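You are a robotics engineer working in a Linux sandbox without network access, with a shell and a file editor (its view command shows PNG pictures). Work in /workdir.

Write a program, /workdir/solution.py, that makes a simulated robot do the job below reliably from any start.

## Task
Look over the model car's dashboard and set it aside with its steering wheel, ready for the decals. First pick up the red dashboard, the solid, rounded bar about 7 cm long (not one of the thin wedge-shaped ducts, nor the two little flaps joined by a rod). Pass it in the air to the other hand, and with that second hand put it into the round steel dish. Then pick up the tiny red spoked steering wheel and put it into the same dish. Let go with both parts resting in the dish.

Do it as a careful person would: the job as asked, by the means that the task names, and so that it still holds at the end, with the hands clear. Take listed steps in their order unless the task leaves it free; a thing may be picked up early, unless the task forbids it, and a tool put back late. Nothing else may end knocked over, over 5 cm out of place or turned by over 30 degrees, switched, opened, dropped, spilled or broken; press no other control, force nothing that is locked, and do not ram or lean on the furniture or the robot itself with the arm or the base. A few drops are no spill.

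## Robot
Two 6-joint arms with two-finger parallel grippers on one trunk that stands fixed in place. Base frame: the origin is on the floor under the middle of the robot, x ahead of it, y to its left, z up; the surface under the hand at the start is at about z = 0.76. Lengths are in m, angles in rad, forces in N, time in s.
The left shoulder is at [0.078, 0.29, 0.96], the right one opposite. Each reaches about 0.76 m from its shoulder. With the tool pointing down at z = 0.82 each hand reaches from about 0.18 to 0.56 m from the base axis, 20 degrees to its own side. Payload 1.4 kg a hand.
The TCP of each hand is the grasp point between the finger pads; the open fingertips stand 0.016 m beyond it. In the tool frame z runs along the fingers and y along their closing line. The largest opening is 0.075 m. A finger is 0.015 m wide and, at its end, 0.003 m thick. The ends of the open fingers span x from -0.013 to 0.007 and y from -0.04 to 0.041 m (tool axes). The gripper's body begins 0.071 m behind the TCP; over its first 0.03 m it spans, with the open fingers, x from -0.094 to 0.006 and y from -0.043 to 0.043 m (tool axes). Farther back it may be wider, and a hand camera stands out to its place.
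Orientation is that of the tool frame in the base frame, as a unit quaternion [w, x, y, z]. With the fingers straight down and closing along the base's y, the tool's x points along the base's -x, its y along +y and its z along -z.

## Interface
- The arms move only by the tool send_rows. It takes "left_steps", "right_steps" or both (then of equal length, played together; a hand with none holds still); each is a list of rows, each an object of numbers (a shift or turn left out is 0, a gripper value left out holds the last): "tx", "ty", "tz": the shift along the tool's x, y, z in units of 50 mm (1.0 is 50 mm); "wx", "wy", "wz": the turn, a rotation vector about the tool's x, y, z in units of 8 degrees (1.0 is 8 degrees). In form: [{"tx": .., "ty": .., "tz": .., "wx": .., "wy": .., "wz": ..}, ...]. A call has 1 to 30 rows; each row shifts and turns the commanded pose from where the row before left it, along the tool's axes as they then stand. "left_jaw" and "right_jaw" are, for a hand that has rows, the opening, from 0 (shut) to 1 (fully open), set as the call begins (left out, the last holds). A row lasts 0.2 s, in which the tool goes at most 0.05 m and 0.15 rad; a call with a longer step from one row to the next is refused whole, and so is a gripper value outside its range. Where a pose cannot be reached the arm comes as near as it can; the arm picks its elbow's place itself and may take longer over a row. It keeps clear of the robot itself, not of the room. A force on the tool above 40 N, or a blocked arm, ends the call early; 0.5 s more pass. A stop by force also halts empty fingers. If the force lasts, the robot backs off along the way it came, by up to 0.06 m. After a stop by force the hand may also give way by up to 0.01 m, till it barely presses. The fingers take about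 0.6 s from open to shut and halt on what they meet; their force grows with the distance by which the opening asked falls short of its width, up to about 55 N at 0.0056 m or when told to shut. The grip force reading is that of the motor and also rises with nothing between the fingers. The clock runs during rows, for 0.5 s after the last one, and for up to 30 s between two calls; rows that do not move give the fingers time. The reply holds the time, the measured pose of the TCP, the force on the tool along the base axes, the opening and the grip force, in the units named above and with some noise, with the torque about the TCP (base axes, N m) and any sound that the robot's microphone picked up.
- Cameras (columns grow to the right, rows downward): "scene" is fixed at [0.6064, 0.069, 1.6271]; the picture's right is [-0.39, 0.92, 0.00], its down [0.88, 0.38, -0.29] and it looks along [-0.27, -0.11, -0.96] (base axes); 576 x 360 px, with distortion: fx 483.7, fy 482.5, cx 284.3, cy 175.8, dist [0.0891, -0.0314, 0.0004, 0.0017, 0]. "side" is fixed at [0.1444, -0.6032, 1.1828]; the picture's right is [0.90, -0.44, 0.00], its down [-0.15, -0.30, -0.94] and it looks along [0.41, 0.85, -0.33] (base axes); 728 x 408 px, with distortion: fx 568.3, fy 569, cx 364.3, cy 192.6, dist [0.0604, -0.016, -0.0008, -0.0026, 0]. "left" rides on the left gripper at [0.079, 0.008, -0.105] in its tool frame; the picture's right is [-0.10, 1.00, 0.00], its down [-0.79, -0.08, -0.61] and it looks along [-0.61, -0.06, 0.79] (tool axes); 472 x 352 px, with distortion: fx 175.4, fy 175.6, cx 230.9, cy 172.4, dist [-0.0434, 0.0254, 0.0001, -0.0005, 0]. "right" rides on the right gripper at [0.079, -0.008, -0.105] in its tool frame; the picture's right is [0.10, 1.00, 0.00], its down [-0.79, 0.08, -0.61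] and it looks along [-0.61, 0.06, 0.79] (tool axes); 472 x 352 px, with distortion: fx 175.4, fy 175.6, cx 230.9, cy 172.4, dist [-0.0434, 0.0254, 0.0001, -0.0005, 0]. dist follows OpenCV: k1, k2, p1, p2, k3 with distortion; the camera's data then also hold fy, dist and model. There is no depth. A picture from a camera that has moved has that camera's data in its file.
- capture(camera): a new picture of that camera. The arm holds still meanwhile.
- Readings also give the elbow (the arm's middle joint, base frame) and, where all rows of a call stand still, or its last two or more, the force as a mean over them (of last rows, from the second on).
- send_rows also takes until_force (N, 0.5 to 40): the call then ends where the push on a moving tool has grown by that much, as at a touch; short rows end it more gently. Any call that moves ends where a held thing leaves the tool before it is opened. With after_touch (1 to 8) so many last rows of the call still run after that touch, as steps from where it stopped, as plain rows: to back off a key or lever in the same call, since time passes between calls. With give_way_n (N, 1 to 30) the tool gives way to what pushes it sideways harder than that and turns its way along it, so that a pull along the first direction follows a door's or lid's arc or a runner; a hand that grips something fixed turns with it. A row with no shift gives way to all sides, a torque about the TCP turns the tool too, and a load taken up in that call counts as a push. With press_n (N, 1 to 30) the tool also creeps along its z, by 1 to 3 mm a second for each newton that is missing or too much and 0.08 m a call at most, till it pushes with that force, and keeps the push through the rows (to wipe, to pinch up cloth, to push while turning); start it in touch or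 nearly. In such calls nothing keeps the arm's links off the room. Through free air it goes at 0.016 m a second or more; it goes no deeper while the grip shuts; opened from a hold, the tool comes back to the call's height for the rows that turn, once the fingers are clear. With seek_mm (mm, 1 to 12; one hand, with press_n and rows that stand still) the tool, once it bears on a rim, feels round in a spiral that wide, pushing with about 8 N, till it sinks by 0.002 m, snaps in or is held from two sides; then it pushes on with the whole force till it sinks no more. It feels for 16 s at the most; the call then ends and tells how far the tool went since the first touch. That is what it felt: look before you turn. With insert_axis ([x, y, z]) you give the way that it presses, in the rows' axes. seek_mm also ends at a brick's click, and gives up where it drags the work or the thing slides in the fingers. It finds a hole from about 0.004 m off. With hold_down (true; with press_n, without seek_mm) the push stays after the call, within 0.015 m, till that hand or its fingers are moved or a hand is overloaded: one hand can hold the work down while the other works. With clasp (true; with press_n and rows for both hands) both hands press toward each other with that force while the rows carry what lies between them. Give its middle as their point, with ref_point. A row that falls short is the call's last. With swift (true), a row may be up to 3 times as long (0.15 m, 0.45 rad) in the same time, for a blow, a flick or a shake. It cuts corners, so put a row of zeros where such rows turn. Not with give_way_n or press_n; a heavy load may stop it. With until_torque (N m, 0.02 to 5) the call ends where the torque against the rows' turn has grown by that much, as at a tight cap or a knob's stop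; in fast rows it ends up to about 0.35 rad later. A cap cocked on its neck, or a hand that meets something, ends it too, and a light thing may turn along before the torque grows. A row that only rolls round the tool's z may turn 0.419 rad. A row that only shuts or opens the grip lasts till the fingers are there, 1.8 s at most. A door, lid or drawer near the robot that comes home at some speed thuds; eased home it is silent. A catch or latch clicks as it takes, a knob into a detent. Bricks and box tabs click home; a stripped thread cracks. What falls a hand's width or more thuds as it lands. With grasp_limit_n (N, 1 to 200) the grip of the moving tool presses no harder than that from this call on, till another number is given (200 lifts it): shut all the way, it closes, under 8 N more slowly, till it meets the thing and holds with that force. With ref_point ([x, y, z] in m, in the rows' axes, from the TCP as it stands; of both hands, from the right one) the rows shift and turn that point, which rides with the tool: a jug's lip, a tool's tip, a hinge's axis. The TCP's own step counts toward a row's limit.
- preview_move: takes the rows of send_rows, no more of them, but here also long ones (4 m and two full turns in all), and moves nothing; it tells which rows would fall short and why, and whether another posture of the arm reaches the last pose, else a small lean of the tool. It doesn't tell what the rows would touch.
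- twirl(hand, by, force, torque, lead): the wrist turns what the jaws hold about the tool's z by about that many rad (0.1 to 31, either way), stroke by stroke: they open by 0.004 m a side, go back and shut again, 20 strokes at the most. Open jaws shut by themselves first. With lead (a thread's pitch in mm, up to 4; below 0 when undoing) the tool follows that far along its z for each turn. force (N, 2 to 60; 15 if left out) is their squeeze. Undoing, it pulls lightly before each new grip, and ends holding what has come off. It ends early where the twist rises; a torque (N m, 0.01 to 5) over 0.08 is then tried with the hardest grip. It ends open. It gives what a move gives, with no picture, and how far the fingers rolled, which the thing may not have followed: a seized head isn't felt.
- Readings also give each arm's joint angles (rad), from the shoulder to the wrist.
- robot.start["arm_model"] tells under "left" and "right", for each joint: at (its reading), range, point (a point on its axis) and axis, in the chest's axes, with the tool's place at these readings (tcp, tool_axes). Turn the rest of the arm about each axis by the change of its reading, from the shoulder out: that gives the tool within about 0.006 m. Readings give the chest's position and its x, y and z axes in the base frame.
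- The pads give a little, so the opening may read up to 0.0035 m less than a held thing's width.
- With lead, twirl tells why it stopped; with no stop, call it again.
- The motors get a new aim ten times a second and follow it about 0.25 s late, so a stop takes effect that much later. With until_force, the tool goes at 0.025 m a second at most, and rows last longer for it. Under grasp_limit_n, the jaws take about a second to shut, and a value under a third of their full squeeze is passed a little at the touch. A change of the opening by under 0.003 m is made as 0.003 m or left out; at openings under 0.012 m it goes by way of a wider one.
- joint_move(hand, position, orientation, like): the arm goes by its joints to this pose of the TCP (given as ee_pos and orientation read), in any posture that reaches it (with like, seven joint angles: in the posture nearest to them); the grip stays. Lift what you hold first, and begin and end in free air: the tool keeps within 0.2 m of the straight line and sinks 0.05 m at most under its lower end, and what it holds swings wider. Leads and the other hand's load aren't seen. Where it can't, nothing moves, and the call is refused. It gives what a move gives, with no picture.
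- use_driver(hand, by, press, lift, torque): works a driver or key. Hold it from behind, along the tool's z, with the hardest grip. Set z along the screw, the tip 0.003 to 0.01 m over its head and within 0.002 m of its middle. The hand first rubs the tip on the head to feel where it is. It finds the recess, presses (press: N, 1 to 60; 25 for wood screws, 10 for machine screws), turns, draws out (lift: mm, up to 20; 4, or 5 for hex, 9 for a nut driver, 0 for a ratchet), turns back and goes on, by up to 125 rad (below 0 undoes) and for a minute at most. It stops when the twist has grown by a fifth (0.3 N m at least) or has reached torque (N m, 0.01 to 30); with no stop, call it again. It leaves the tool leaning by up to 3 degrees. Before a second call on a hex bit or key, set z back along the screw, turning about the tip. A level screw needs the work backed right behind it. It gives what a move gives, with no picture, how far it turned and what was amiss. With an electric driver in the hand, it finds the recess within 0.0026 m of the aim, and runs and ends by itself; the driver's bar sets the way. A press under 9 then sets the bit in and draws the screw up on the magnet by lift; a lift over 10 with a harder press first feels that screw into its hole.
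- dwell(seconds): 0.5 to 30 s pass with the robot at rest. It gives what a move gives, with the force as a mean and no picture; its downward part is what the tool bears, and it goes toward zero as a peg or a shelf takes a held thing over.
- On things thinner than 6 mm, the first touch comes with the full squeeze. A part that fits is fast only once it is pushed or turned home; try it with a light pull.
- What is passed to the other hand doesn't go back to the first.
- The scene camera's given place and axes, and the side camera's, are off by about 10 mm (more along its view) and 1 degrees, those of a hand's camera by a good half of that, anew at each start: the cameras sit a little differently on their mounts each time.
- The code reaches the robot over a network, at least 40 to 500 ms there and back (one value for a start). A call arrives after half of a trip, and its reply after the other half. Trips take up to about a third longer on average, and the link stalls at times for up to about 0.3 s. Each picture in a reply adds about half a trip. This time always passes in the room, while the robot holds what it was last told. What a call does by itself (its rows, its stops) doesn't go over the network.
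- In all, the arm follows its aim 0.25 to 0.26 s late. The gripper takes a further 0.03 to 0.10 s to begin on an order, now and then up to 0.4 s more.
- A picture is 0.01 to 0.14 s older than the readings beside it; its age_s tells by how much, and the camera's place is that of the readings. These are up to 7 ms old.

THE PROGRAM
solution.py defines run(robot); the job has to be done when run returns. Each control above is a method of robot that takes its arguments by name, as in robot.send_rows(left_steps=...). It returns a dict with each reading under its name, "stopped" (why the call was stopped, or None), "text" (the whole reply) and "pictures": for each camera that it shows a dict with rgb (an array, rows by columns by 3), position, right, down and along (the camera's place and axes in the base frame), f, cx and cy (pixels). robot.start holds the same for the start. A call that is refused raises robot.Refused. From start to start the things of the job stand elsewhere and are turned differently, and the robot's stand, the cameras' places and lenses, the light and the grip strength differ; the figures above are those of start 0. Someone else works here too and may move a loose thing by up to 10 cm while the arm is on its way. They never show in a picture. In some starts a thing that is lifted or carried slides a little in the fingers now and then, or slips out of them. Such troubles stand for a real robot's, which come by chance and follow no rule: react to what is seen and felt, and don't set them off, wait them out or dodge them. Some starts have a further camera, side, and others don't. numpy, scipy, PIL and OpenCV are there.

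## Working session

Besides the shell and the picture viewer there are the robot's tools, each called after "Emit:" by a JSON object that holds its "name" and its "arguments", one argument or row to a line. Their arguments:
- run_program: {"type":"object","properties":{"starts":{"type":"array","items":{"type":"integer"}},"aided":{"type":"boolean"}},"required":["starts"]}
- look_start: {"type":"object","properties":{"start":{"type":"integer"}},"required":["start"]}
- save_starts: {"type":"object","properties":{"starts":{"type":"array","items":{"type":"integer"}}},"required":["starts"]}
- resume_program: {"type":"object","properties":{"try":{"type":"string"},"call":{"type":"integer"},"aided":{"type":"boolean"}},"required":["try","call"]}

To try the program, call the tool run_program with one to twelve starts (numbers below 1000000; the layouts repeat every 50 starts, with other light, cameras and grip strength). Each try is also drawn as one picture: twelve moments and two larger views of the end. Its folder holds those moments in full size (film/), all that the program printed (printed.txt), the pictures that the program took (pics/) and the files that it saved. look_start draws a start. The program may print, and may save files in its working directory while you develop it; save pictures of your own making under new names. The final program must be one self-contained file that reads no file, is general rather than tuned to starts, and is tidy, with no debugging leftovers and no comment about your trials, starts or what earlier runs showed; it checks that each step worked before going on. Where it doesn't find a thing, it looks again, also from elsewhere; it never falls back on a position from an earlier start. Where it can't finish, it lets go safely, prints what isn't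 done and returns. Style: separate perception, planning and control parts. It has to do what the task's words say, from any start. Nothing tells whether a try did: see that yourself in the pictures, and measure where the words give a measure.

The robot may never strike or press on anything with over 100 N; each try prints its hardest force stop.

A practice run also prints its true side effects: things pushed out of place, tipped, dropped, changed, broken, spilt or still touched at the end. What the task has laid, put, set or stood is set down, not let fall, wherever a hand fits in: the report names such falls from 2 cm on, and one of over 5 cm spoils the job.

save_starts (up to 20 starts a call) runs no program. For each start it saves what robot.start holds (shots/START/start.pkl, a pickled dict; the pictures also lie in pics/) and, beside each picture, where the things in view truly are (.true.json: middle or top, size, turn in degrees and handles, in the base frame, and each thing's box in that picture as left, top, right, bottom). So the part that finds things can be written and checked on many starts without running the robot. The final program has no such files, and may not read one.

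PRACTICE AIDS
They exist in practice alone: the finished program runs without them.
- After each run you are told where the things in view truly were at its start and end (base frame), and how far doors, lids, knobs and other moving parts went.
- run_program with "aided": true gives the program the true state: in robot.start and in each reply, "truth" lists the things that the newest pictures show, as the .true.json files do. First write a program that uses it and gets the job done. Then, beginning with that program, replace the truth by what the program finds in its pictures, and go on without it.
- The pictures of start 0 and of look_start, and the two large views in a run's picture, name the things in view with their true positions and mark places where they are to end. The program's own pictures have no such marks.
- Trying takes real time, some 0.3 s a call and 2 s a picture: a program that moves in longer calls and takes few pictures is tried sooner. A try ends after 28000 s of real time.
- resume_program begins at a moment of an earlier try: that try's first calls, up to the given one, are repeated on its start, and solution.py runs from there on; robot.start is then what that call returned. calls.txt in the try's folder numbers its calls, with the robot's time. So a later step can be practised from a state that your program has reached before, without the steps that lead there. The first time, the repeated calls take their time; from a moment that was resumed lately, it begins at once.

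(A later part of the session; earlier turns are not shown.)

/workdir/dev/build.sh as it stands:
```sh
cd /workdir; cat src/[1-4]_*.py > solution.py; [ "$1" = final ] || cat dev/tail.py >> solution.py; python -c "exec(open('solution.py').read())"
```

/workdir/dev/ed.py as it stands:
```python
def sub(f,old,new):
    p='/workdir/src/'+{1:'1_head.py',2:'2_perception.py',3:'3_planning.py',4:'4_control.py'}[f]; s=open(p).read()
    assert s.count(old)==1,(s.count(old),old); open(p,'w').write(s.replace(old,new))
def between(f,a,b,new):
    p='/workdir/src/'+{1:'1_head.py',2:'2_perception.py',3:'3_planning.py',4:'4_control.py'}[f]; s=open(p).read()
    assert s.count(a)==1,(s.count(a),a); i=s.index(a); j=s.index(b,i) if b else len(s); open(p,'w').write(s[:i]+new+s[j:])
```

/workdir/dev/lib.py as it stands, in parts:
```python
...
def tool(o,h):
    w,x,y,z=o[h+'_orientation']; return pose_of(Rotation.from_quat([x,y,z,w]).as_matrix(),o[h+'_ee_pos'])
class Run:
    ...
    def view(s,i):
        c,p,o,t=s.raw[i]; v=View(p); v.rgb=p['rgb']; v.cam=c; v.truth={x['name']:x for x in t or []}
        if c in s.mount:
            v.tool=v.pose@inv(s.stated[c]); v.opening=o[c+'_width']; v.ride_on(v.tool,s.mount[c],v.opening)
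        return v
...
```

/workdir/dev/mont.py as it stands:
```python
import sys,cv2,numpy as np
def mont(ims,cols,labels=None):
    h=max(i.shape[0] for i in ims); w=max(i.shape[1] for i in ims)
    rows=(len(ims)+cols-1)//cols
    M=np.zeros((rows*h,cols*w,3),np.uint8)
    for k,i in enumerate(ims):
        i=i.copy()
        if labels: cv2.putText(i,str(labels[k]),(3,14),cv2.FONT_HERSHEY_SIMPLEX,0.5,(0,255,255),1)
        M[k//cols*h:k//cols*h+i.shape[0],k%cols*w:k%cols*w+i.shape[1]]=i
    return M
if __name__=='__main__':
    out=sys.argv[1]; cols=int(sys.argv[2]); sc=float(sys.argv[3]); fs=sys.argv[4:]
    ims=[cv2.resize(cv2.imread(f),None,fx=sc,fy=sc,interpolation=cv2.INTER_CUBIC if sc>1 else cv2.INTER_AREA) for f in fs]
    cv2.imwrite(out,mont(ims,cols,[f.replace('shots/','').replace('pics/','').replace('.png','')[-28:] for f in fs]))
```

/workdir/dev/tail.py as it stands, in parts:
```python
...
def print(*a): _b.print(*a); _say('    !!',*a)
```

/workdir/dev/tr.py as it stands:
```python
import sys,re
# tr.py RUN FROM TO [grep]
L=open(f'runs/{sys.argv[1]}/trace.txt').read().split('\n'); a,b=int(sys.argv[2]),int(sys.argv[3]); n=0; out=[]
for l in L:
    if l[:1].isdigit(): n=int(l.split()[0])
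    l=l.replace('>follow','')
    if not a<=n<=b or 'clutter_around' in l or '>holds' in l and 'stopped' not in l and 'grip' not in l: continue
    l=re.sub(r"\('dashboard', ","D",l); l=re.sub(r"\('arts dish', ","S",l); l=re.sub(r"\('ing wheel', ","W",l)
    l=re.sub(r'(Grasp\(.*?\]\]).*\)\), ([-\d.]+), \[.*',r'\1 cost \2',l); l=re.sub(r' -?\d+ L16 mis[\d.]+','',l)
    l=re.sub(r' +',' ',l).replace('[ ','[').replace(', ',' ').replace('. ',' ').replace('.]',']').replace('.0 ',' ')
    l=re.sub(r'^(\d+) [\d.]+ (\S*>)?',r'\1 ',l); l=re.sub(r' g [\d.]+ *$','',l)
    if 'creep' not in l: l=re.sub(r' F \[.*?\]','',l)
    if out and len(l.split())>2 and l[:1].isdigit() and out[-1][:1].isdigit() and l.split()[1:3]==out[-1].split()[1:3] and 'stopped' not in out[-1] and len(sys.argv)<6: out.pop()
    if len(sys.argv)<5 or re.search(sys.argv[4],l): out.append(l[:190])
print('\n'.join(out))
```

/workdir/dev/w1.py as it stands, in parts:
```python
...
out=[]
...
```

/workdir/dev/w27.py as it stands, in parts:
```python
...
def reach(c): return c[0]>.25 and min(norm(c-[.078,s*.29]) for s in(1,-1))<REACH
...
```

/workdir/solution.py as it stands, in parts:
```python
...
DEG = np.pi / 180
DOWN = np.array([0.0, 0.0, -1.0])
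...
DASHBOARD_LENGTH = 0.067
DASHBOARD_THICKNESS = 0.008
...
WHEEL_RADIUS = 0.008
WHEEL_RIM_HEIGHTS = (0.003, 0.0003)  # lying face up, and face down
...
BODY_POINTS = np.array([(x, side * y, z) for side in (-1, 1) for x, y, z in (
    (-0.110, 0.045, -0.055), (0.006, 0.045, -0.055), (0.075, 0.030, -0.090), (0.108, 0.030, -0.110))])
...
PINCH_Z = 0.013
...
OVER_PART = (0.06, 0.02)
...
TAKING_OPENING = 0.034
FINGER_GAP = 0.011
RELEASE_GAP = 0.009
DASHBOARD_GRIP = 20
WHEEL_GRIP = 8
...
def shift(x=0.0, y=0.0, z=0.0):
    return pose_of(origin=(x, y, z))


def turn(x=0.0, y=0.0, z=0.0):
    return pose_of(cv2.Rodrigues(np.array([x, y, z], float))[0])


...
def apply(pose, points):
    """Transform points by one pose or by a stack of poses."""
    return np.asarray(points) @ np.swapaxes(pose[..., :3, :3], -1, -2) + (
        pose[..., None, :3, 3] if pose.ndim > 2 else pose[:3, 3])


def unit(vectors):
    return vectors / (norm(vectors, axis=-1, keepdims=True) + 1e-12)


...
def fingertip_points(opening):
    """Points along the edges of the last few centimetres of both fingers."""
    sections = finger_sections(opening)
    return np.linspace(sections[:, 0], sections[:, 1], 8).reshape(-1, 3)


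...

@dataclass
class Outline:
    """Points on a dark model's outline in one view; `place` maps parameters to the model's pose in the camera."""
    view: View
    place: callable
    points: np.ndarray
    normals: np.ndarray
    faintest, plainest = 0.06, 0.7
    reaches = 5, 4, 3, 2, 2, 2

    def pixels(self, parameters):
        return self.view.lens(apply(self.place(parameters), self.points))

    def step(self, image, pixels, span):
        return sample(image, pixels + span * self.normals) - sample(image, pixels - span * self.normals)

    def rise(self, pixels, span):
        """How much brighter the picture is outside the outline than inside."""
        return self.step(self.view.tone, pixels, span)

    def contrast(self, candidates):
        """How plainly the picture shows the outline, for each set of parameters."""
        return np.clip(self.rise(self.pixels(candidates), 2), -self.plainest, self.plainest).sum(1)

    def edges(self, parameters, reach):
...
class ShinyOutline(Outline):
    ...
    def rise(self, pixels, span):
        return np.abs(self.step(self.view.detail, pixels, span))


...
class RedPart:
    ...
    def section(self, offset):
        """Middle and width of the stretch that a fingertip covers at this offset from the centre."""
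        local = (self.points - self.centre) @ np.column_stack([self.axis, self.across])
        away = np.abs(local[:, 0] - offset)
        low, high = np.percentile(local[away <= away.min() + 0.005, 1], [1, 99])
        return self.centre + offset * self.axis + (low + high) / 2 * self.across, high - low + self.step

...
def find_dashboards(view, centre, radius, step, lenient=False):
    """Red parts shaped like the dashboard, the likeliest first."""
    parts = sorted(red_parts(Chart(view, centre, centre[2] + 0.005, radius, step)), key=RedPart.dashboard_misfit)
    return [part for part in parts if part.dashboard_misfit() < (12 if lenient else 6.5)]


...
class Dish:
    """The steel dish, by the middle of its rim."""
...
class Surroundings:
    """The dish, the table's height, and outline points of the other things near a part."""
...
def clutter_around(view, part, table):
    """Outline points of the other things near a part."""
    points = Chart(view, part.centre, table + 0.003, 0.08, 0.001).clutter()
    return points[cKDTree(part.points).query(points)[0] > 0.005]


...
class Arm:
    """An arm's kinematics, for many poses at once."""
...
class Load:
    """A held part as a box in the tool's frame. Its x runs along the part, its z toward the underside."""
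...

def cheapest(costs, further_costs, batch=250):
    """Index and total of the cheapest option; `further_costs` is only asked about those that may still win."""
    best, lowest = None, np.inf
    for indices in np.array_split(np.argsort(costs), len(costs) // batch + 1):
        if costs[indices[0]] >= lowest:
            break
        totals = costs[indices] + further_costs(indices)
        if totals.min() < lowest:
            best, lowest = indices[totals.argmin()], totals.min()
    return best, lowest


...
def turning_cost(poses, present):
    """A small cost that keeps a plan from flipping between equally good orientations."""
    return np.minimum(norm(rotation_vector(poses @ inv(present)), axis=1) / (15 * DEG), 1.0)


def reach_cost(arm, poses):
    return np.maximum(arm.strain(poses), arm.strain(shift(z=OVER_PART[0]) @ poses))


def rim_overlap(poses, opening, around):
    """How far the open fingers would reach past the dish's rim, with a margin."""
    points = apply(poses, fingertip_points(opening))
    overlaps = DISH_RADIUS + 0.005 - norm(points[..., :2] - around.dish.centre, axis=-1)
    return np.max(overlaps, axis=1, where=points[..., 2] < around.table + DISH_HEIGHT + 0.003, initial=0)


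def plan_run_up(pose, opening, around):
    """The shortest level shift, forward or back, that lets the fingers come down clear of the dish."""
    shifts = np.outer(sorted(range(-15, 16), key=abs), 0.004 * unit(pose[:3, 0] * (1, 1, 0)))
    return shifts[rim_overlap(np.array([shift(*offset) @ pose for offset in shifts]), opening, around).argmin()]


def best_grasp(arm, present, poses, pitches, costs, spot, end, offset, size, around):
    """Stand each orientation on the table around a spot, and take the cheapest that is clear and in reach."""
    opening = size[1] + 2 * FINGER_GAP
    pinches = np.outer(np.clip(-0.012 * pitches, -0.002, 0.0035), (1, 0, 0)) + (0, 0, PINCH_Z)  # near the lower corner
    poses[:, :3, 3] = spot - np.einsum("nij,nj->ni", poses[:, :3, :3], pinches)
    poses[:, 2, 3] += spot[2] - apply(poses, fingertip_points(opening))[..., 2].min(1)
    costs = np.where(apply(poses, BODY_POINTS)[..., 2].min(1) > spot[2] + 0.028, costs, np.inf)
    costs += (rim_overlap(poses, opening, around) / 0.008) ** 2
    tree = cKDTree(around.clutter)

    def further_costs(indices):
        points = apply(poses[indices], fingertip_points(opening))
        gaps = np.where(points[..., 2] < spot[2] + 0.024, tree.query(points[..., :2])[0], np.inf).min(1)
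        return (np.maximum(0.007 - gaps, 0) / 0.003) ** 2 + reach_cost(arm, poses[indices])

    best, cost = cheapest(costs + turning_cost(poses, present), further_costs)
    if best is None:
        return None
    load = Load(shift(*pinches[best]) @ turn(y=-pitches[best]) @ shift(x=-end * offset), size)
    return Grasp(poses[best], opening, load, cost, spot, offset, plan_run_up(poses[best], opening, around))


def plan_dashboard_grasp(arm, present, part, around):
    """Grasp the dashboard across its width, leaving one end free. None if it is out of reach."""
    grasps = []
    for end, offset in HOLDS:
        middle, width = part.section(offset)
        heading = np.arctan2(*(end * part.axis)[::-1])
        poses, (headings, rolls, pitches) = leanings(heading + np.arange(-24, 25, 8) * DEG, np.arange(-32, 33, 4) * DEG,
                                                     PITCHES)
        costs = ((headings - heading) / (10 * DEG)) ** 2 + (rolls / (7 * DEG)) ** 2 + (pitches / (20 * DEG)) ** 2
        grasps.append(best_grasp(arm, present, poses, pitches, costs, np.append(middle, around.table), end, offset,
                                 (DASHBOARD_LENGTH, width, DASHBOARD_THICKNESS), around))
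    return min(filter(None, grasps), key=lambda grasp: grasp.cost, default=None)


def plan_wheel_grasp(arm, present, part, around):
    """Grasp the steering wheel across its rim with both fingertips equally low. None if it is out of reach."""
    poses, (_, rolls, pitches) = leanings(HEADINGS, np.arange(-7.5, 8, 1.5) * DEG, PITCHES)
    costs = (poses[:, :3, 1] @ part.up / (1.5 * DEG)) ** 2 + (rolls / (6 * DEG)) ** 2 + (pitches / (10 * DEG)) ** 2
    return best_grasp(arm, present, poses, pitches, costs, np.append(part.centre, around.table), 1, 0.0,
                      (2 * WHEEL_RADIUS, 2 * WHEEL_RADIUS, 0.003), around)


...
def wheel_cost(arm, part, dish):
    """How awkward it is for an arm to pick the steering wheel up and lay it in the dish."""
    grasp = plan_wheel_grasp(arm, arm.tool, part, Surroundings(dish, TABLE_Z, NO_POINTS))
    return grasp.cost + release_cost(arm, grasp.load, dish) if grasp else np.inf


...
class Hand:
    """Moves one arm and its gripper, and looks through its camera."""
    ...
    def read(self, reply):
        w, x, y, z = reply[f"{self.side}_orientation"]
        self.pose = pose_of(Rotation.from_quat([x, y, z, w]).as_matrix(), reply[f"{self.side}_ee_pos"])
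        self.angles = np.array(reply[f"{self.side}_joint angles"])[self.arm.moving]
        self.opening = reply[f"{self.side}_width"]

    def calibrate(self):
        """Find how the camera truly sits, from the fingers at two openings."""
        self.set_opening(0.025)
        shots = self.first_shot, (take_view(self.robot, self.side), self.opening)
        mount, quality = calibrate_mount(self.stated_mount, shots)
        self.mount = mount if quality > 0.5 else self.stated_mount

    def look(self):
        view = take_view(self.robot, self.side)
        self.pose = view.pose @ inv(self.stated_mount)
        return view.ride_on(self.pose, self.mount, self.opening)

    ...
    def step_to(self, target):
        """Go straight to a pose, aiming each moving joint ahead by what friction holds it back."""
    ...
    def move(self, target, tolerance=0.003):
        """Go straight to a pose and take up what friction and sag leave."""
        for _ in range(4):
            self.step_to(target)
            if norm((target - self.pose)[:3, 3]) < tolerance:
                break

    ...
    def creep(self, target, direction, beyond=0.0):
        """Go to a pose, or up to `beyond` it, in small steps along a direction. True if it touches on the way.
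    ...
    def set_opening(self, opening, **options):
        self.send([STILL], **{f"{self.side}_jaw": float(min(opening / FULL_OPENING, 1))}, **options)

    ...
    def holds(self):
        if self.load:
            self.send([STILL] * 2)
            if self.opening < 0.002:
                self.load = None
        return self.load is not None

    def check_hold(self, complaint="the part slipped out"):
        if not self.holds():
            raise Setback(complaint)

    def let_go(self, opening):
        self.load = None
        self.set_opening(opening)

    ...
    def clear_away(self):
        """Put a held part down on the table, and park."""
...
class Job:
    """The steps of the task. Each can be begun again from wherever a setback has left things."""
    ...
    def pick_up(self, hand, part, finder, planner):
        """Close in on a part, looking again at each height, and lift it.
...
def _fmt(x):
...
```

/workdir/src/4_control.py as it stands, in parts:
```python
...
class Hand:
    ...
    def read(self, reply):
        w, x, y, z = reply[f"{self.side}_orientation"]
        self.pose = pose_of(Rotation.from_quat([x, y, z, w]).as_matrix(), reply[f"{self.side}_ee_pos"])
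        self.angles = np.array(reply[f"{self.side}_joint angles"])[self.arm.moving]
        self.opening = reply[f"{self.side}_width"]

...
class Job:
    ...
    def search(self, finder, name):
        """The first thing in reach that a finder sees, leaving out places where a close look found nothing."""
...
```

```bash
cd /workdir && cat > dev/slips.py <<'E'
import glob,re,os,numpy as np
for f in sorted(glob.glob('/workdir/runs/*/trace.txt')):
    L=open(f).read().split('\n')
    for i,l in enumerate(L):
        if l[:1].isdigit() and 'held thing left' in l:
            h=re.search(r' ([lr]) \d+ \[\[',l).group(1)
            prev=[x for x in L[:i] if re.search(rf' {h} \d+ \[\[',x)][-1]
            w,g=re.search(r' w ([\d.]+) g ([\d.]+)',prev).groups()
            pos=np.array(re.search(r'\[\[(.*?)\]',l).group(1).split(),float)
            nxt=next((x for x in L[i:] if "('dashboard'" in x and "('ing wheel'" in x),'')
            t={n:np.array(eval(c)) for n,c in re.findall(r"\('(dashboard|arts dish|ing wheel)', \[(.*?)\]",nxt)}
            if len(t)<3: print(f[14:-10],'?'); continue
            what='ing wheel' if np.linalg.norm(t['dashboard']-t['arts dish'])<25 and any('plan_wheel' in x for x in L[:i]) else 'dashboard'
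            print(f[14:-10],l.split()[0],l.split()[2][-22:],h,what,'w',w,'g',g,pos,re.search(r'ypr\[.*?\]',l).group(0),(t[what]-pos).round(0))
E
python dev/slips.py
```

```text
005_start0 29 oard>pick_up>rise>move l dashboard w 18.0 g 16.3 [498.4  76.6 814.3] ypr[162.  15. 180.] [-498.  -77. -814.]
006_start0 ?
008_start2 ?
015_start107 ?
016_start107 121 clear_away>creep r dashboard w 11.8 g 18.5 [ 397.7 -238.4  787.2] ypr[180.  -0. 180.] [  7.   4. -22.]
020_start73 170 lay_in_dish>travel l ing wheel w 16.3 g 8.8 [576.4  18.7 821.6] ypr[-135.   -1. -147.] [ 14. -14. -56.]
021_start75 155 lay_in_dish>_c r ing wheel w 15.8 g 7.7 [549.1 -35.1 816.9] ypr[ -58.    5. -150.] [  9. -19. -55.]
021_start78 341 pick_up>rise r ing wheel w 9.7 g 20.3 [554.9   8.9 811.6] ypr[-150.   31. -179.] [ 21.  17. -50.]
022_start23 140 lay_in_dish>creep l ing wheel w 16.8 g 5.6 [ 5.809e+02 -6.000e-01  7.922e+02] ypr[-125.   -9. -150.] [ 11. -14. -26.]
022_start52 89 lay_in_dish>travel r dashboard w 12.1 g 16.4 [538.  -85.3 822.6] ypr[ -48.   -1. -152.] [234.  68. -56.]
```

```bash
cd /workdir && grep -A6 "held thing" runs/005_start0/trace.txt | cut -c1-220 | head -12; cat > dev/grips.py <<'E'
import glob,re,os,numpy as np
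for f in sorted(glob.glob('/workdir/runs/*/trace.txt')):
    if f<'/workdir/runs/011': continue
    L=open(f).read().split('\n'); out=[]
    for i,l in enumerate(L):
        if 'plan_wheel' in l: break
        if l[:1].isdigit() and 'grip>set_opening' in l:
            w=re.search(r' w ([\d.]+)',L[i+1]).group(1)
            if 'pick_up' in l:
                prev=[x for x in L[:i] if 'creep' in x][-1]; P=lambda s:np.array(re.search(r'\[\[(.*?)\]',s).group(1).split(),float)
                nxt=next((x for x in L[i:] if "('dashboard'" in x),''); m=re.search(r"\('dashboard', \[.*?\], [-\d.]+, (\d+)",nxt)
                g=[x for x in L[:i] if 'plan_dashboard_grasp' in x][-1]
                out.append(f"pick {re.search(r'ypr.*?]',l).group(0)} d{(P(l)-P(prev)).round(0)} w{w} tilt{m and m.group(1)} off{re.search(r'Load.*?\[\[(.*?)\]',g).group(1).split()[0]}")
            else:
                w2=[re.search(r' w ([\d.]+)',x).group(1) for x in L[i+2:i+8] if 'holds' in x]
                out.append(f'take {w}->{w2[:1]}')
    print(f[14:-10],re.sub(' +',' ',' | '.join(out)))
E
python dev/grips.py
```

```text
29 38.9 stow_dashboard>pick_up>rise>move l 3 [[498.4  76.6 814.3] ypr[162.  15. 180.]] F [-0.5, 0.6, 0.3] w 0.9 g 0.0 stopped in row 3 (left hand): the held thing left the tool; the commanded pose is now the measured one
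30 40.0 stow_dashboard>holds l 2 [[498.4  76.6 814.4] ypr[162.  15. 180.]] F [0.0, 0.3, -0.8] w 0.9 g 0.1  
31 44.4 overviews>park>travel>move l 19 [[247.8 419.2 948.5] ypr[-180.   -1.  180.]] F [0.6, -1.0, -1.4] w 0.9 g 0.0  
32 45.5 overviews>park>travel>move r 2 [[ 250.8 -420.   949.9] ypr[-180.    0.  180.]] F [-1.9, 1.0, -1.5] w 25.1 g 0.1  
33 capture {'camera': 'scene'} [('dashboard', [0.484, 0.066, 0.763], 175.0, 161), ('arts dish', [0.586, -0.059, 0.768], 66.0, 0), ('ing wheel', [0.491, -0.034, 0.762], -2.0, 0)]
    find_dashboards (Part([481.5  77.5] 173 L66 mis0.3 True))
    plan_dashboard_grasp Grasp([[498.   75.3 778.5] ypr[ 174.   10. -176.]], 0.0432, Load([[18.6  0.   9.8] ypr[ 0. 10.  0.]], (0.0670, 0.0212, 0.0080)), 1.4823)
011_start16 pick ypr[ 115. -0. -176.] d[1. 0. 0.] w12.9 tilt33 off0. | take 5.9->['5.9']
011_start17 pick ypr[-179. 5. -180.] d[ 2. -1. -0.] w13.2 tilt44 off1. | take 5.7->['5.7']
011_start18 pick ypr[-176. -0. 180.] d[-1. 2. -0.] w13.0 tilt33 off0. | take 5.8->['5.8']
011_start19 pick ypr[ -95. -11. -179.] d[0. 0. 0.] w12.9 tilt40 off2.9 | take 9.1->['8.8']
011_start56 pick ypr[ 90. -0. -179.] d[ 1. -0. 0.] w12.8 tilt34 off5. | take 8.6->['8.6']
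011_start65 pick ypr[-150. 20. -176.] d[-1. 1. -1.] w13.1 tilt33 off8.2 | take 8.8->['8.8']
012_start50 pick ypr[ 139. 10. -179.] d[-1. -1. -0.] w12.8 tilt33 off2.1 | take 5.8->['5.8']
012_start51 pick ypr[124. 20. 180.] d[ 0. -0. -1.] w12.9 tilt41 off8.2 | take 9.0->['9.0']
012_start52 pick ypr[123. 30. 175.] d[ 2. -0. 1.] w7.4 tilt111 off7.8 | take 21.5->['21.5']
012_start53 pick ypr[-145. 0. 180.] d[ 1. -0. -1.] w13.2 tilt35 off0. | take 6.0->['6.0']
012_start54 pick ypr[-141. -0. -180.] d[-0. 0. 0.] w13.2 tilt33 off0. | take 6.0->['6.0']
012_start55 pick ypr[ 163. 10. -180.] d[ 1. -1. -0.] w12.5 tilt36 off7. | take 9.0->['9.0']
012_start57 pick ypr[-128. -0. 180.] d[-2. 1. 0.] w13.2 tilt34 off0. | take 5.9->['5.9']
012_start58 pick ypr[-133. -0. 180.] d[-3. 1. -0.] w12.9 tilt35 off5. | take 8.8->['8.8']
013_start59 pick ypr[-174. 10. 180.] d[ 0. -1. -0.] w12.9 tilt0 off2.1 | pick ypr[-180. 5. -180.] d[0. 0. 0.] w12.9 tilt44 off1. | take 6.0->['6.0'] | pick ypr[-92. -0. 180.] d[-1. -1. -0.] w14.1 tilt142 off5.
013_start60 pick ypr[-96. -15. 180.] d[ 1. -0. -0.] w13.0 tilt0 off2.8 | pick ypr[ 64. 0. 180.] d[-1. 0. -0.] w18.0 tilt34 off0. | take 5.8->['5.8'] | pick ypr[120. -16. 172.] d[ 1. -0. -1.] w14.0 tilt137 off-2.
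013_start62 pick ypr[-108. -5. -172.] d[ 0. 0. -1.] w13.3 tilt0 off-1. | pick ypr[ 50. -5. 171.] d[-2. 1. -2.] w12.9 tilt45 off3.9 | take 9.4->['9.4'] | pick ypr[ 140. 5. -180.] d[-0. -1. 0.] w12.9 tilt25 off1.
013_start63 pick ypr[-178. 5. -180.] d[-0. -0. -1.] w12.5 tilt0 off6. | pick ypr[ 134. -0. -179.] d[-2. -1. -0.] w12.5 tilt33 off5. | take 9.0->['9.0'] | pick ypr[ -72. 25. -174.] d[-0. 0. -1.] w12.8 tilt151 off3.5
014_start61 pick ypr[ 126. -0. -176.] d[-0. -0. 0.] w13.0 tilt32 off0. | take 5.8->['5.8']
014_start62 pick ypr[-108. -5. -172.] d[-1. 1. -2.] w12.9 tilt54 off-1. | take 5.9->['5.9']
014_start64 pick ypr[ 46. -0. -180.] d[-0. 1. -0.] w13.6 tilt5 off0. | take 8.8->['8.8']
014_start66 pick ypr[ 107. 5. -180.] d[0. 0. 0.] w13.5 tilt19 off1. | take 8.9->['8.9']
014_start67 pick ypr[-179. 5. -180.] d[-1. 0. -0.] w13.1 tilt45 off1. | take 5.8->['5.8']
015_start104 pick ypr[-133. 36. 180.] d[-1. 0. -0.] w12.2 tilt41 off3.5
015_start105 pick ypr[162. 15. 180.] d[0. 1. 0.] w13.1 tilt41 off8. | take 9.5->['9.1']
015_start107 pick ypr[-114. 36. -179.] d[1. 0. 0.] w11.8 tilt44 off3.5
015_start114 pick ypr[-134. 16. 180.] d[0. 0. 0.] w12.9 tilt45 off8. | take 9.1->['9.1']
016_start104 pick ypr[-133. 19. -176.] d[ 1. 1. -1.] w11.9 tilt32 off3.5 | take 5.9->['5.9']
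016_start107 pick ypr[-125. 26. 180.] d[ 2. 1. -0.] w11.8 tilt44 off3.5 | pick ypr[-157. -0. 180.] d[-0. -0. 0.] w13.2 tilt34 off0. | take 5.8->['5.8']
017_start101 pick ypr[124. 21. 180.] d[-0. -1. 1.] w13.0 tilt36 off8.2 | pick ypr[-177. -0. -180.] d[-0. -0. 0.] w13.0 tilt35 off5. | take 8.6->['8.6']
017_start102 pick ypr[124. 29. 176.] d[0. 0. 0.] w12.8 tilt49 off7.8 | take 5.8->['5.8']
017_start109 pick ypr[-174. 10. 180.] d[1. 0. 0.] w13.0 tilt33 off2.1 | take 5.7->['5.7']
017_start110 pick ypr[ 79. -0. 179.] d[ 1. -0. 0.] w13.2 tilt35 off0. | take 5.8->['5.8']
017_start112 pick ypr[-102. -15. -171.] d[-2. 1. -2.] w12.6 tilt53 off-2. | take 5.9->['5.9']
017_start113 pick ypr[-174. 9. 180.] d[ 1. -1. -1.] w13.0 tilt32 off7. | take 8.7->['8.6']
017_start115 pick ypr[-150. 20. -176.] d[ 1. -0. -0.] w12.7 tilt31 off8.2 | take 9.0->['9.0']
017_start119 pick ypr[-95. -10. 179.] d[ 0. -0. -1.] w12.8 tilt39 off2.9 | take 9.6->['9.0']
018_start100 pick ypr[ 162. 10. -180.] d[ 0. 0. -0.] w12.9 tiltNone off2.1 | take 5.8->['5.8']
018_start101 pick ypr[114. 20. 176.] d[-0. -0. 0.] w12.5 tiltNone off8.2 | take 9.1->['9.1']
018_start102 pick ypr[124. 30. 176.] d[-0. 0. -1.] w12.8 tiltNone off7.8 | take 8.6->['8.5']
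018_start103 pick ypr[-146. 0. -180.] d[-0. -1. -1.] w13.2 tiltNone off0. | take 5.7->['5.7']
018_start106 pick ypr[ 90. -0. -180.] d[-2. 0. -0.] w12.8 tiltNone off5. | take 8.6->['8.6']
018_start108 pick ypr[-133. -0. 179.] d[-3. 2. -0.] w12.9 tiltNone off5. | take 8.8->['8.7']
020_start23 pick ypr[-162. 5. 180.] d[ 0. 1. -1.] w12.6 tilt41 off1. | take 6.0->['6.0']
020_start73 pick ypr[-161. 11. -180.] d[-0. 0. 0.] w12.9 tilt30 off2.1 | take 5.8->['5.8']
021_start123 pick ypr[-161. 11. -179.] d[-0. -0. -0.] w12.8 tilt32 off2.1 | take 5.9->['5.9']
021_start70 pick ypr[-177. 26. -180.] d[2. 0. 0.] w12.6 tilt47 off8. | take 8.7->['8.7']
021_start72 pick ypr[-169. -0. 179.] d[-1. 1. -0.] w13.2 tilt34 off0. | take 5.7->['5.7']
021_start75 pick ypr[ 135. 0. -180.] d[-1. -1. -0.] w12.9 tilt33 off5. | take 8.6->['8.6']
021_start76 pick ypr[ 159. 11. -180.] d[-0. 1. -0.] w12.8 tilt36 off7. | take 9.0->['8.8']
021_start78 pick ypr[ 122. 0. -176.] d[ 1. -0. -0.] w14.0 tilt31 off0. | take 5.9->['5.9']
022_start101 pick ypr[112. 26. 179.] d[1. 0. 0.] w14.9 tilt0 off8. | take 0.0->['14.7']
022_start115 pick ypr[-150. 21. -175.] d[ 2. 1. -1.] w13.2 tilt31 off8.2 | take 9.0->['9.0']
022_start173 pick ypr[-162. 5. 180.] d[-2. 1. -1.] w13.0 tilt40 off1. | take 5.8->['5.8']
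022_start23 pick ypr[-162. 5. 180.] d[-1. 1. -0.] w12.9 tilt41 off1. | take 6.0->['6.0']
022_start52 pick ypr[117. 36. 175.] d[ 5. -2. 5.] w7.4 tilt105 off7.6 | take 17.5->['12.1']
022_start73 pick ypr[-162. 10. 179.] d[-1. 1. -1.] w12.9 tilt32 off2.1 | take 5.8->['5.8']
```

```bash
cd /workdir && cat > dev/wgrips.py <<'E'
import glob,re,os,numpy as np
gm=[]
for f in sorted(glob.glob('/workdir/runs/*/trace.txt')):
    if f<'/workdir/runs/011': continue
    L=open(f).read().split('\n'); out=[]; wheel=False
    for i,l in enumerate(L):
        if 'plan_wheel' in l: wheel=True
        if 'plan_dashboard' in l: wheel=False
        if l[:1].isdigit() and 'holds' in l:
            w,g=map(float,re.search(r' w ([\d.]+) g ([\d.]+)',l).groups())
            if w>2: gm.append(g)
        if wheel and l[:1].isdigit() and 'grip>set_opening' in l:
            w=re.search(r' w ([\d.]+)',L[i+1]).group(1)
            nxt=next((x for x in L[i:] if '!!' in x or 'let_go' in x),'')
            out.append(f"{re.search(r'ypr.*?]',l).group(0)} w{w} {'ok' if 'let_go' in nxt or 'inject' in nxt else 'SLIP' if 'left the' in nxt or 'slipped' in nxt else nxt[15:45]}")
    if out and (len(out)>1 or not re.search('w1[56].* ok',out[0])): print(f[14:-10],re.sub(' +',' ',' | '.join(out)))
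print(np.sort(gm)[:12])
E
python dev/wgrips.py; grep -n "grip>set_opening" runs/012_start52/trace.txt | head -1 | cut -c1-100
```

```text
013_start60 ypr[110. -5. 180.] w16.6 ok | ypr[-40. -10. 179.] w15.5 ok
013_start62 ypr[ 90. -0. 180.] w16.0 ok | ypr[-170. 25. 180.] w0.0 the fingers shut on nothing. | ypr[-170. 31. 180.] w0.0 the fingers shut on nothing. | ypr[-170. 30. 180.] w0.0 the fingers shut on nothing. | ypr[-170. 31. 180.] w0.0 the fingers shut on nothing. | ypr[-170. 30. 180.] w0.0 the fingers shut on nothing.
013_start63 ypr[ 180. 4. -179.] w16.3 ok | ypr[-170. 25. -180.] w15.7 ok
014_start61 ypr[-120. -6. 180.] w16.3 ok | ypr[-120. -5. -180.] w16.6 ok
014_start62 ypr[ 90. -0. 180.] w16.4 ok | ypr[180. 6. 180.] w15.6 ok
014_start64 ypr[180. -0. 180.] w15.8 ok | ypr[-180. 0. 180.] w15.8 ok
014_start66 ypr[180. 0. 180.] w16.5 ok | ypr[180. 5. 180.] w16.2 ok
015_start105 ypr[-170. 11. -180.] w16.7 -0.0417 -0.0296]
015_start114 ypr[ 180. 0. -180.] w15.7 -0.0686 -0.0058]
016_start104 ypr[180. -0. 180.] w15.8 -0.0036 -0.0505]
016_start107 ypr[ -30. -5. -179.] w16.4 0.0229 0.0711]
018_start102 ypr[ 80. -11. 177.] w3.4 ok
020_start23 ypr[150. 25. 180.] w16.5 the dish is not where it was 
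020_start73 ypr[-110. -6. 180.] w16.3 the dish is not where it was 
021_start70 ypr[ -80. 0. -179.] w16.2 ok | ypr[-160. 25. -180.] w15.6 ok
021_start75 ypr[ 180. -0. -179.] w16.2 SLIP
021_start78 ypr[ 110. 0. -180.] w16.6 ok | ypr[-150. 35. -180.] w0.0 the fingers shut on nothing. | ypr[-160. 35. -179.] w0.0 the fingers shut on nothing. | ypr[-160. 35. -179.] w0.0 the fingers shut on nothing. | ypr[-150. 31. -180.] w9.7 SLIP
022_start173 ypr[ 40. -6. 179.] w0.0 the fingers shut on nothing. | ypr[ -50. -0. -176.] w16.2 ok
022_start23 ypr[-109. -10. 179.] w16.5 SLIP
[0.  0.  0.  0.  0.1 3.7 4.1 4.2 4.3 4.3 4.3 4.4]
58:39 79.4 pick_up>grip>set_opening l 1 [[551.7   8.7 777.4] ypr[123.  30. 175.]] F [2.6, -2.5, 1.7]
```

```bash
cd /workdir && n=$(grep -B3 "shut on nothing" runs/022_start173/trace.txt | grep -o "^[0-9]*" | head -1); python dev/tr.py 022_start173 $((n-32)) $((n+40)) | cut -c1-200; grep "creep" runs/022_start173/trace.txt | awk -v n=$n '$1>n-14 && $1<=n' | cut -c1-150
```

```text
90 draw_back r 10 [[570.9 6.2 841 ] ypr[-55 8 -145]] w 14.8
91 travel r 18 [[567.5 2.6 864.7] ypr[-56 -13 -154]] w 14.8
92 set_opening r 1 [[567.3 2.3 864.9] ypr[-56 -13 -154]] w 74.9
93 right [D[604 -6 771] 120 6) S[604 -7 768] 86 0) W[477 -14 762] -154 0)]
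 locate_dish Dish([0.6065 0.0098 0.798 ])
 survey_dish Contents(arr(3520 2) True False)
 find_wheels ()
 wheels_beside ()
95 travel r 14 [[248.6 -420.2 949.1] ypr[180 0 -180]] w 74.9
96 scene [D[604 -6 771] 120 6) S[604 -7 768] 86 0) W[477 -14 762] -154 0)]
 find_wheels (Part([477.5 -1.5] -87 L15 mis234.3 up[-2.8 0.9]) Part([574.5 28.5] 100 L15 mis234.2 up[-0 -0]))
 plan_wheel_grasp Grasp([[477 -1 777.5] ypr[40 -5 177]] cost 1.8220
 plan_release ([[600 11 800.1] ypr[-110 0 -150]] 0.5862)
 wheel_cost 2.4082
 plan_wheel_grasp Grasp([[477.2 -1.7 776.9] ypr[-40 -5 -178]] cost 1.7856
 plan_release ([[601.4 5.7 800.4] ypr[-53 -4 -150]] 1.0709)
 wheel_cost 2.8565
 plan_wheel_grasp Grasp([[477 -1 777.5] ypr[40 -5 177]] cost 1.8220
98 travel l 14 [[476.9 -1.6 837.5] ypr[40 -5 177]] w 28.8
99 set_opening l 1 [[476.8 -1.7 837.6] ypr[40 -5 177]] w 74.5
100 left [D[604 -6 771] 120 6) S[604 -7 768] 86 0) W[477 -14 762] -154 0)]
 find_wheels (Part([478 6] 93 L15 mis339 up[1.2 -0.8]))
 plan_wheel_grasp Grasp([[477.9 5.9 776.4] ypr[40 -5 180]] cost 2.3435
101 travel l 9 [[477.6 3.9 796.7] ypr[40 -5 180]] w 74.5
102 set_opening l 1 [[477.3 3.8 795.9] ypr[40 -5 180]] w 37.8
103 left [D[604 -6 771] 120 6) S[604 -7 768] 86 0) W[477 -14 762] -154 0)]
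 find_wheels (Part([482.5 4.5] 92 L15 mis339 up[3.8 -1.3]))
104 travel l 7 [[481.9 3.2 796.4] ypr[40 -5 180]] w 37.8
105 set_opening l 1 [[482 3.2 796.4] ypr[40 -5 180]] w 37.8
106 left [D[604 -6 771] 120 6) S[604 -7 768] 86 0) W[477 -14 762] -154 0)]
 find_wheels (Part([483 4.5] -87 L15 mis339.1 up[2.8 -1.5]))
120 creep l 6 [[483.4 4.4 776.4] ypr[40 -5 179]] F [0.9 -0.3 0.5] w 37.8
121 left [D[604 -6 771] 120 6) S[604 -7 768] 86 0) W[477 -14 762] -154 0)]
 find_wheels (Part([483.5 2.5] -86 L15 mis339.2 up[3.6 -2.1]))
122 set_opening l 1 [[484 4.7 778.7] ypr[40 -6 179]] w 0
123 holds l 2 [[484 4.7 778.6] ypr[40 -6 179]] w 0
 !! Setback: the fingers shut on nothing.
125 rise l 6 [[484.5 5 814.9] ypr[40 -6 180]] w 0
126 travel l 17 [[565.5 14.8 842.8] ypr[56 -13 155]] w 0
127 set_opening l 1 [[566 15.6 843 ] ypr[56 -13 155]] w 74.5
128 left [D[604 -6 771] 120 6) S[604 -7 768] 86 0) W[486 -75 762] -66 0)]
 locate_dish Dish([0.6059 0.0123 0.7647])
 survey_dish Contents(arr(2788 2) True False)
 find_wheels (Part([701.9 -60.7] -82 L15 mis339.1 up[-0 -0]))
 wheels_beside ()
130 travel l 30 [[583.9 36.6 835.3] ypr[-105 -14 -160]] w 74.5
131 set_opening l 1 [[584 36.6 835.4] ypr[-105 -14 -160]] w 74.5
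132 left [D[604 -6 771] 120 6) S[604 -7 768] 86 0) W[486 -75 762] -66 0)]
 locate_dish Dish([0.6007 -0.0004 0.7634])
 survey_dish Contents(arr(3577 2) True False)
 find_wheels (Part([691.7 -76.4] -67 L15 mis339 up[-0 -0]))
 wheels_beside ()
134 travel l 22 [[248.6 419.5 948.2] ypr[-180 -0 -180]] w 74.5
135 scene [D[604 -6 771] 120 6) S[604 -7 768] 86 0) W[486 -75 762] -66 0)]
 find_wheels (Part([487.5 -63 ] 95 L15 mis234.5 up[-2.9 0.9]))
 plan_wheel_grasp Grasp([[485.7 -61.4 777.6] ypr[129 25 178]] cost 8.0966
 plan_release ([[594 0.8 765.6] ypr[65 9 150]] 0.8231)
 wheel_cost 8.9196
 plan_wheel_grasp Grasp([[487.2 -63.2 776.6] ypr[-50 0 -178]] cost 1.0907
 plan_release ([[595.1 -3.6 765.5] ypr[-60 0 -150]] 0.5763)
 wheel_cost 1.6670
 plan_wheel_grasp Grasp([[487.2 -63.2 776.6] ypr[-50 0 -178]] cost 1.0907
137 travel r 12 [[487.1 -63.1 836.4] ypr[-50 0 -178]] w 74.9
138 set_opening r 1 [[487.1 -63.1 836.4] ypr[-50 0 -178]] w 74.9
139 right [D[604 -6 771] 120 6) S[604 -7 768] 86 0) W[486 -75 762] -66 0)]
 find_wheels (Part([489.5 -55.5] -87 L15 mis339.1 up[-3.4 -0.7]))
 plan_wheel_grasp Grasp([[489 -55.9 777.1] ypr[-50 0 -177]] cost 0.3502
140 travel r 10 [[487.7 -53.7 798.5] ypr[-50 -0 -177]] w 74.9
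141 set_opening r 1 [[486.7 -54.8 796.3] ypr[-50 -0 -177]] w 38.9
142 right [D[604 -6 771] 120 6) S[604 -7 768] 86 0) W[486 -75 762] -66 0)]
 find_wheels (Part([486.5 -55 ] -90 L15 mis338.9 up[-3.5 -2.7]))
153 creep r 6 [[485.7 -56 782.8] ypr[-50 -0 -177]] F [0.1 1.2 2.6] w 38.9
154 right [D[604 -6 771] 120 6) S[604 -7 768] 86 0) W[486 -75 762] -66 0)]
 find_wheels (Part([488 -58.5] 90 L15 mis338.9 up[-6.2 -1 ]))
156 travel r 6 [[488.1 -60.4 804.5] ypr[-50 -0 -177]] w 38.9
157 set_opening r 1 [[488.1 -60.4 804.6] ypr[-50 -0 -177]] w 38.9
158 right [D[604 -6 771] 120 6) S[604 -7 768] 86 0) W[486 -75 762] -66 0)]
 find_wheels (Part([490.5 -59 ] 94 L15 mis339.2 up[-4.5 -0.2]))
162 creep r 5 [[491.5 -60 801.3] ypr[-50 -0 -176]] F [-0.5 -0.8 0.5] w 38.9
109 215.9 pick_up>touch_down>creep l 5 [[484.6   3.1 791.9] ypr[ 40.  -5. 180.]] F [0.5, -0.3, 2.0] w 37.8 g 0.0  
110 217.7 pick_up>touch_down>creep l 6 [[484.1   4.  789.7] ypr[ 40.  -5. 180.]] F [-0.9, 1.3, 1.6] w 37.8 g 0.1  
111 219.6 pick_up>touch_down>creep l 6 [[483.4   4.5 785.6] ypr[ 40.  -5. 180.]] F [-0.1, -1.4, 0.5] w 37.8 g 0.0  
112 221.2 pick_up>touch_down>creep l 5 [[483.1   4.6 783.7] ypr[ 40.  -5. 180.]] F [-0.7, 0.3, 1.6] w 37.8 g 0.1  
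113 222.8 pick_up>touch_down>creep l 5 [[483.8   3.8 782.2] ypr[ 40.  -5. 179.]] F [-0.6, 0.1, 2.3] w 37.8 g 0.0  
114 224.6 pick_up>touch_down>creep l 6 [[483.3   3.9 780.2] ypr[ 40.  -5. 179.]] F [-0.8, 0.4, 1.0] w 37.8 g 0.0  
115 226.2 pick_up>touch_down>creep l 5 [[483.5   4.3 777.4] ypr[ 40.  -5. 179.]] F [-0.1, -0.9, 1.1] w 37.8 g 0.1  
116 227.8 pick_up>touch_down>creep l 5 [[483.4   4.4 776.4] ypr[ 40.  -5. 179.]] F [0.4, -0.2, 3.0] w 37.8 g 0.0  
117 229.4 pick_up>touch_down>creep l 5 [[483.3   4.5 776.3] ypr[ 40.  -5. 180.]] F [2.2, -1.9, 4.2] w 37.8 g 0.5  
118 231.0 pick_up>touch_down>creep l 5 [[483.2   4.6 776.3] ypr[ 40.  -5. 179.]] F [4.4, -3.8, 4.6] w 37.8 g 0.3  
119 232.7 pick_up>touch_down>creep l 5 [[483.3   4.6 776.2] ypr[ 40.  -6. 179.]] F [1.3, -1.4, 4.7] w 37.8 g 0.5  
120 234.5 pick_up>touch_down>creep l 6 [[483.4   4.4 776.4] ypr[ 40.  -5. 179.]] F [0.9, -0.3, 0.5] w 37.8 g 0.1  
```

```bash
cd /workdir && cp -r src dev/src_022 && cat > /tmp/e.py <<'E'
exec(open('/workdir/dev/ed.py').read())
sub(4,'''        self.opening = reply[f"{self.side}_width"]
''','''        self.opening, self.squeeze = reply[f"{self.side}_width"], reply[f"{self.side}_grip_force"]
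''')
sub(4,"            if self.opening < 0.002:\n","            if self.opening < 0.002 or self.squeeze < 1.5:\n")
sub(1,"FINGER_GAP = 0.011\n","FINGER_GAP = 0.011\nSIDESTEPS = np.array([0, 3, -3, 6, -6]) / 1000  # of the open fingers, away from a neighbour\n")
between(3,"@dataclass\nclass Grasp:","def cheapest(",'''@dataclass
class Grasp:
    """A tool pose with the open fingertips on the table, either side of a spot on a part."""
    pose: np.ndarray
    opening: float
    load: Load
    cost: float
    spot: np.ndarray
    offset: float
    run_up: np.ndarray
    up: np.ndarray

    def station(self, level):
        """The poses on the way down: high over the part, low and clear of the dish, and on the table."""
        return shift(*((0, 0, OVER_PART[0]), self.run_up + (0, 0, OVER_PART[1]), (0, 0, 0))[level]) @ self.pose

    def moved_to(self, part, table):
        """The same grasp on the part as it is now seen."""
        spot, up = np.append(part.section(self.offset)[0], table), unit(self.up + part.up)
        pose = shift(*spot) @ turn(*np.cross(self.up, up)) @ shift(*-self.spot) @ self.pose
        return replace(self, pose=pose, spot=spot, up=up)


''')
between(3,"def best_grasp(","def plan_dashboard_grasp(",'''def best_grasp(arm, present, turned, pitches, costs, part, end, offset, size, around):
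    """Stand each orientation on the table around a part, and take the cheapest that is clear and in reach."""
    spot, opening = np.append(part.section(offset)[0], around.table), size[1] + 2 * FINGER_GAP
    pinches = np.outer(np.clip(-0.012 * pitches, -0.002, 0.0035), (1, 0, 0)) + (0, 0, PINCH_Z)  # near the lower corner
    turned[:, :3, 3] = spot - np.einsum("nij,nj->ni", turned[:, :3, :3], pinches)
    turned[:, 2, 3] += spot[2] - apply(turned, fingertip_points(opening))[..., 2].min(1)
    costs = np.where(apply(turned, BODY_POINTS)[..., 2].min(1) > spot[2] + 0.028, costs, np.inf)
    costs = np.add.outer((SIDESTEPS / 0.005) ** 2, costs + turning_cost(turned, present)).ravel()
    poses = np.concatenate([turned @ shift(y=sidestep) for sidestep in SIDESTEPS])
    tree = cKDTree(around.clutter)

    def further_costs(indices):
        points = apply(poses[indices], fingertip_points(opening))
        gaps = np.where(points[..., 2] < spot[2] + 0.024, tree.query(points[..., :2])[0], np.inf)
        crowding = (np.maximum(0.007 - gaps, 0) / 0.003) ** 2
        return (crowding.max(1) + 4 * crowding.mean(1) + (rim_overlap(poses[indices], opening, around) / 0.008) ** 2
                + reach_cost(arm, poses[indices]))

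    best, cost = cheapest(costs, further_costs)
    if best is None:
        return None
    pose, pinch, pitch = poses[best], pinches[best % len(turned)], pitches[best % len(turned)]
    load = Load(shift(*pinch) @ turn(y=-pitch) @ shift(x=-end * offset), size)
    return Grasp(pose, opening, load, cost, spot, offset, plan_run_up(pose, opening, around), part.up)


''')
sub(3,'''        middle, width = part.section(offset)
''','')
sub(3,'''        grasps.append(best_grasp(arm, present, poses, pitches, costs, np.append(middle, around.table), end, offset,
                                 (DASHBOARD_LENGTH, width, DASHBOARD_THICKNESS), around))''','''        size = DASHBOARD_LENGTH, part.section(offset)[1], DASHBOARD_THICKNESS
        grasps.append(best_grasp(arm, present, poses, pitches, costs, part, end, offset, size, around))''')
sub(3,'''    return best_grasp(arm, present, poses, pitches, costs, np.append(part.centre, around.table), 1, 0.0,
                      (2 * WHEEL_RADIUS, 2 * WHEEL_RADIUS, 0.003), around)''','''    size = 2 * WHEEL_RADIUS, 2 * WHEEL_RADIUS, WHEEL_RIM_HEIGHTS[0]
    return best_grasp(arm, present, poses, pitches, costs, part, 1, 0.0, size, around)''')
E
python /tmp/e.py && cat > dev/exp1.py <<'E'
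_X={'bias':0,'mode':0}
_pw=plan_wheel_grasp
def plan_wheel_grasp(*a):
    g=_pw(*a)
    if g: g.pose=shift(*g.spot)@turn(*(_X['bias']*DEG*unit(g.pose[:3,0]*(1,1,0))))@shift(*-g.spot)@g.pose
    return g
_grip=Hand.grip
def _g(self,load):
    m=_X['mode']; z0=self.pose[2,3]; _X['tried']=1
    if m in (1,2):
        self.set_opening(load.size[1]+0.006)
    if m in (1,2,3): self.step_to(shift(z=-0.006)@self.pose)
    if m==1: self.step_to(shift(z=0.004)@self.pose)
    _X['dz']=self.pose[2,3]-z0; _X['pose']=_fmt(self.pose)
    try: _grip(self,load)
    finally: _X['w']=self.opening; _X['dz2']=self.pose[2,3]-z0
Hand.grip=_g
def _run(robot):
    job=Job(robot)
    for h in job.hands: h.calibrate()
    job.dish=job.search(find_dishes,'dish'); part=None
    def truth():
        for n,k,o in robot.L[::-1]:
            for t in o.get('truth') or []:
                if t['name']=='red steering wheel': return t
    for bias,mode in [(b,m) for b in (6,-6) for m in (2,1,3)]+[(b,m) for b in (9,-9) for m in (2,1)]+[(6,0),(-6,0)]:
        _X.update(bias=bias,mode=mode,w=-1,dz=0,dz2=0,pose=''); res='ok'; tilt=None
        try:
            part=part or job.search(partial(find_wheels,rim_height=.003),'wheel')
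            tilt=truth().get('tilt'); finder=partial(find_wheels,rim_height=.003 if tilt<90 else .0003)
            hand=min(job.hands,key=lambda hand: wheel_cost(hand.arm,part,job.dish))
            job.pick_up(hand,part,finder,plan_wheel_grasp)
            up=hand.pose
            hand.move(up@turn(x=-.4*hand.outward*np.sign(up[0,0])*-1),.01); hand.move(up); hand.check_hold()
            hand.move(shift(z=-.028)@up); hand.creep(shift(z=-.038)@up,DOWN,beyond=.004); hand.let_go(.03); hand.rise(.05); hand.look()
        except Setback as s:
            res=str(s)[:60]; part=None
            for h in job.hands:
                if h.holds(): h.clear_away()
        print('T',bias,mode,'tilt',tilt,_X['pose'][-24:],'dz %.1f %.1f w %.1f'%(_X['dz']*1e3,_X['dz2']*1e3,_X['w']*1e3),res)
        if 'not found' in res: break
E
sh dev/build.sh && cat dev/exp1.py >> solution.py && python -c "exec(open('solution.py').read())" && cat > dev/t1.py <<'E'
exec(open('/workdir/dev/lib.py').read())
import time
for run,ids in (('022_start101',(31,102,120,242)),('022_start52',(21,25))):
    R=Run('runs/'+run); arm=Arm(R.L[0][2],'left')
    for i in ids:
        v=R.view(i); p=find_dashboards(v,np.append(v.tool[:2,3],.76),.16,.0005)[0]; t=time.time()
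        a=Surroundings(Dish(np.append(v.truth['steel parts dish']['centre'][:2],.777)),.76,clutter_around(v,p,.76)); g=plan_dashboard_grasp(arm,v.tool,p,a)
        print(run,i,Rotation.from_matrix(g.pose[:3,:3]).as_euler('ZYX',degrees=True).round(),apply(inv(g.pose),g.spot),round(g.cost,1),g.offset,round(time.time()-t,1))
E
python dev/t1.py
```

```text
022_start101 31 [112.  25. 180.] [0.0051 0.003  0.0164] 2.5 0.005 1.0
022_start101 102 [118.  20. 176.] [0.0052 0.0056 0.0178] 7.3 0.005 1.9
022_start101 120 [119.  20. 176.] [0.0052 0.0056 0.0178] 7.9 0.005 2.0
022_start101 242 [109.  20. 171.] [0.0057 0.0051 0.0191] 9.6 0.005 2.2
022_start52 21 [116.  35. 175.] [0.0065 0.0056 0.0173] 6.2 0.005 1.4
022_start52 25 [117.  35. 175.] [0.0065 0.0026 0.0173] 4.5 0.005 1.2
```

```bash
cd /workdir && cat > /tmp/e.py <<'E'
exec(open('/workdir/dev/ed.py').read())
between(3,"def best_grasp(","def plan_dashboard_grasp(",'''def sidestep_costs(poses, opening, around):
    """How crowded the open fingers would be, for each pose and each sidestep."""
    options = (poses[:, None] @ [shift(y=sidestep) for sidestep in SIDESTEPS]).reshape(-1, 4, 4)
    points = apply(options, fingertip_points(opening))
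    gaps = cKDTree(around.clutter).query(points[..., :2], distance_upper_bound=0.007)[0]
    crowding = (np.maximum(0.007 - gaps, 0) / 0.003) ** 2 * (points[..., 2] < around.table + 0.024)
    costs = crowding.max(1) + 4 * crowding.mean(1) + (rim_overlap(options, opening, around) / 0.008) ** 2
    return costs.reshape(len(poses), -1) + (SIDESTEPS / 0.005) ** 2


def best_grasp(arm, present, poses, pitches, costs, part, end, offset, size, around):
    """Stand each orientation on the table around a part, and take the cheapest that is clear and in reach."""
    spot, opening = np.append(part.section(offset)[0], around.table), size[1] + 2 * FINGER_GAP
    pinches = np.outer(np.clip(-0.012 * pitches, -0.002, 0.0035), (1, 0, 0)) + (0, 0, PINCH_Z)  # near the lower corner
    poses[:, :3, 3] = spot - np.einsum("nij,nj->ni", poses[:, :3, :3], pinches)
    poses[:, 2, 3] += spot[2] - apply(poses, fingertip_points(opening))[..., 2].min(1)
    costs = np.where(apply(poses, BODY_POINTS)[..., 2].min(1) > spot[2] + 0.028, costs, np.inf)
    best, cost = cheapest(costs + turning_cost(poses, present),
                          lambda i: sidestep_costs(poses[i], opening, around).min(1) + reach_cost(arm, poses[i]))
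    if best is None:
        return None
    pose = poses[best] @ shift(y=SIDESTEPS[sidestep_costs(poses[[best]], opening, around).argmin()])
    load = Load(shift(*pinches[best]) @ turn(y=-pitches[best]) @ shift(x=-end * offset), size)
    return Grasp(pose, opening, load, cost, spot, offset, plan_run_up(pose, opening, around), part.up)


''')
E
python /tmp/e.py; sh dev/build.sh && cat dev/exp1.py >> solution.py && python dev/t1.py
```

```text
022_start101 31 [112.  25. 180.] [0.0051 0.003  0.0164] 2.7 0.005 0.4
022_start101 102 [118.  25. 176.] [0.0057 0.0056 0.0177] 7.5 0.005 0.6
022_start101 120 [119.  25. 176.] [0.0057 0.0056 0.0177] 7.9 0.005 0.6
022_start101 242 [109.  20. 171.] [0.0057 0.0051 0.0191] 9.6 0.005 0.7
022_start52 21 [116.  35. 175.] [0.0065 0.0056 0.0173] 6.2 0.005 0.5
022_start52 25 [117.  35. 175.] [0.0065 0.0026 0.0173] 4.6 0.005 0.5
```

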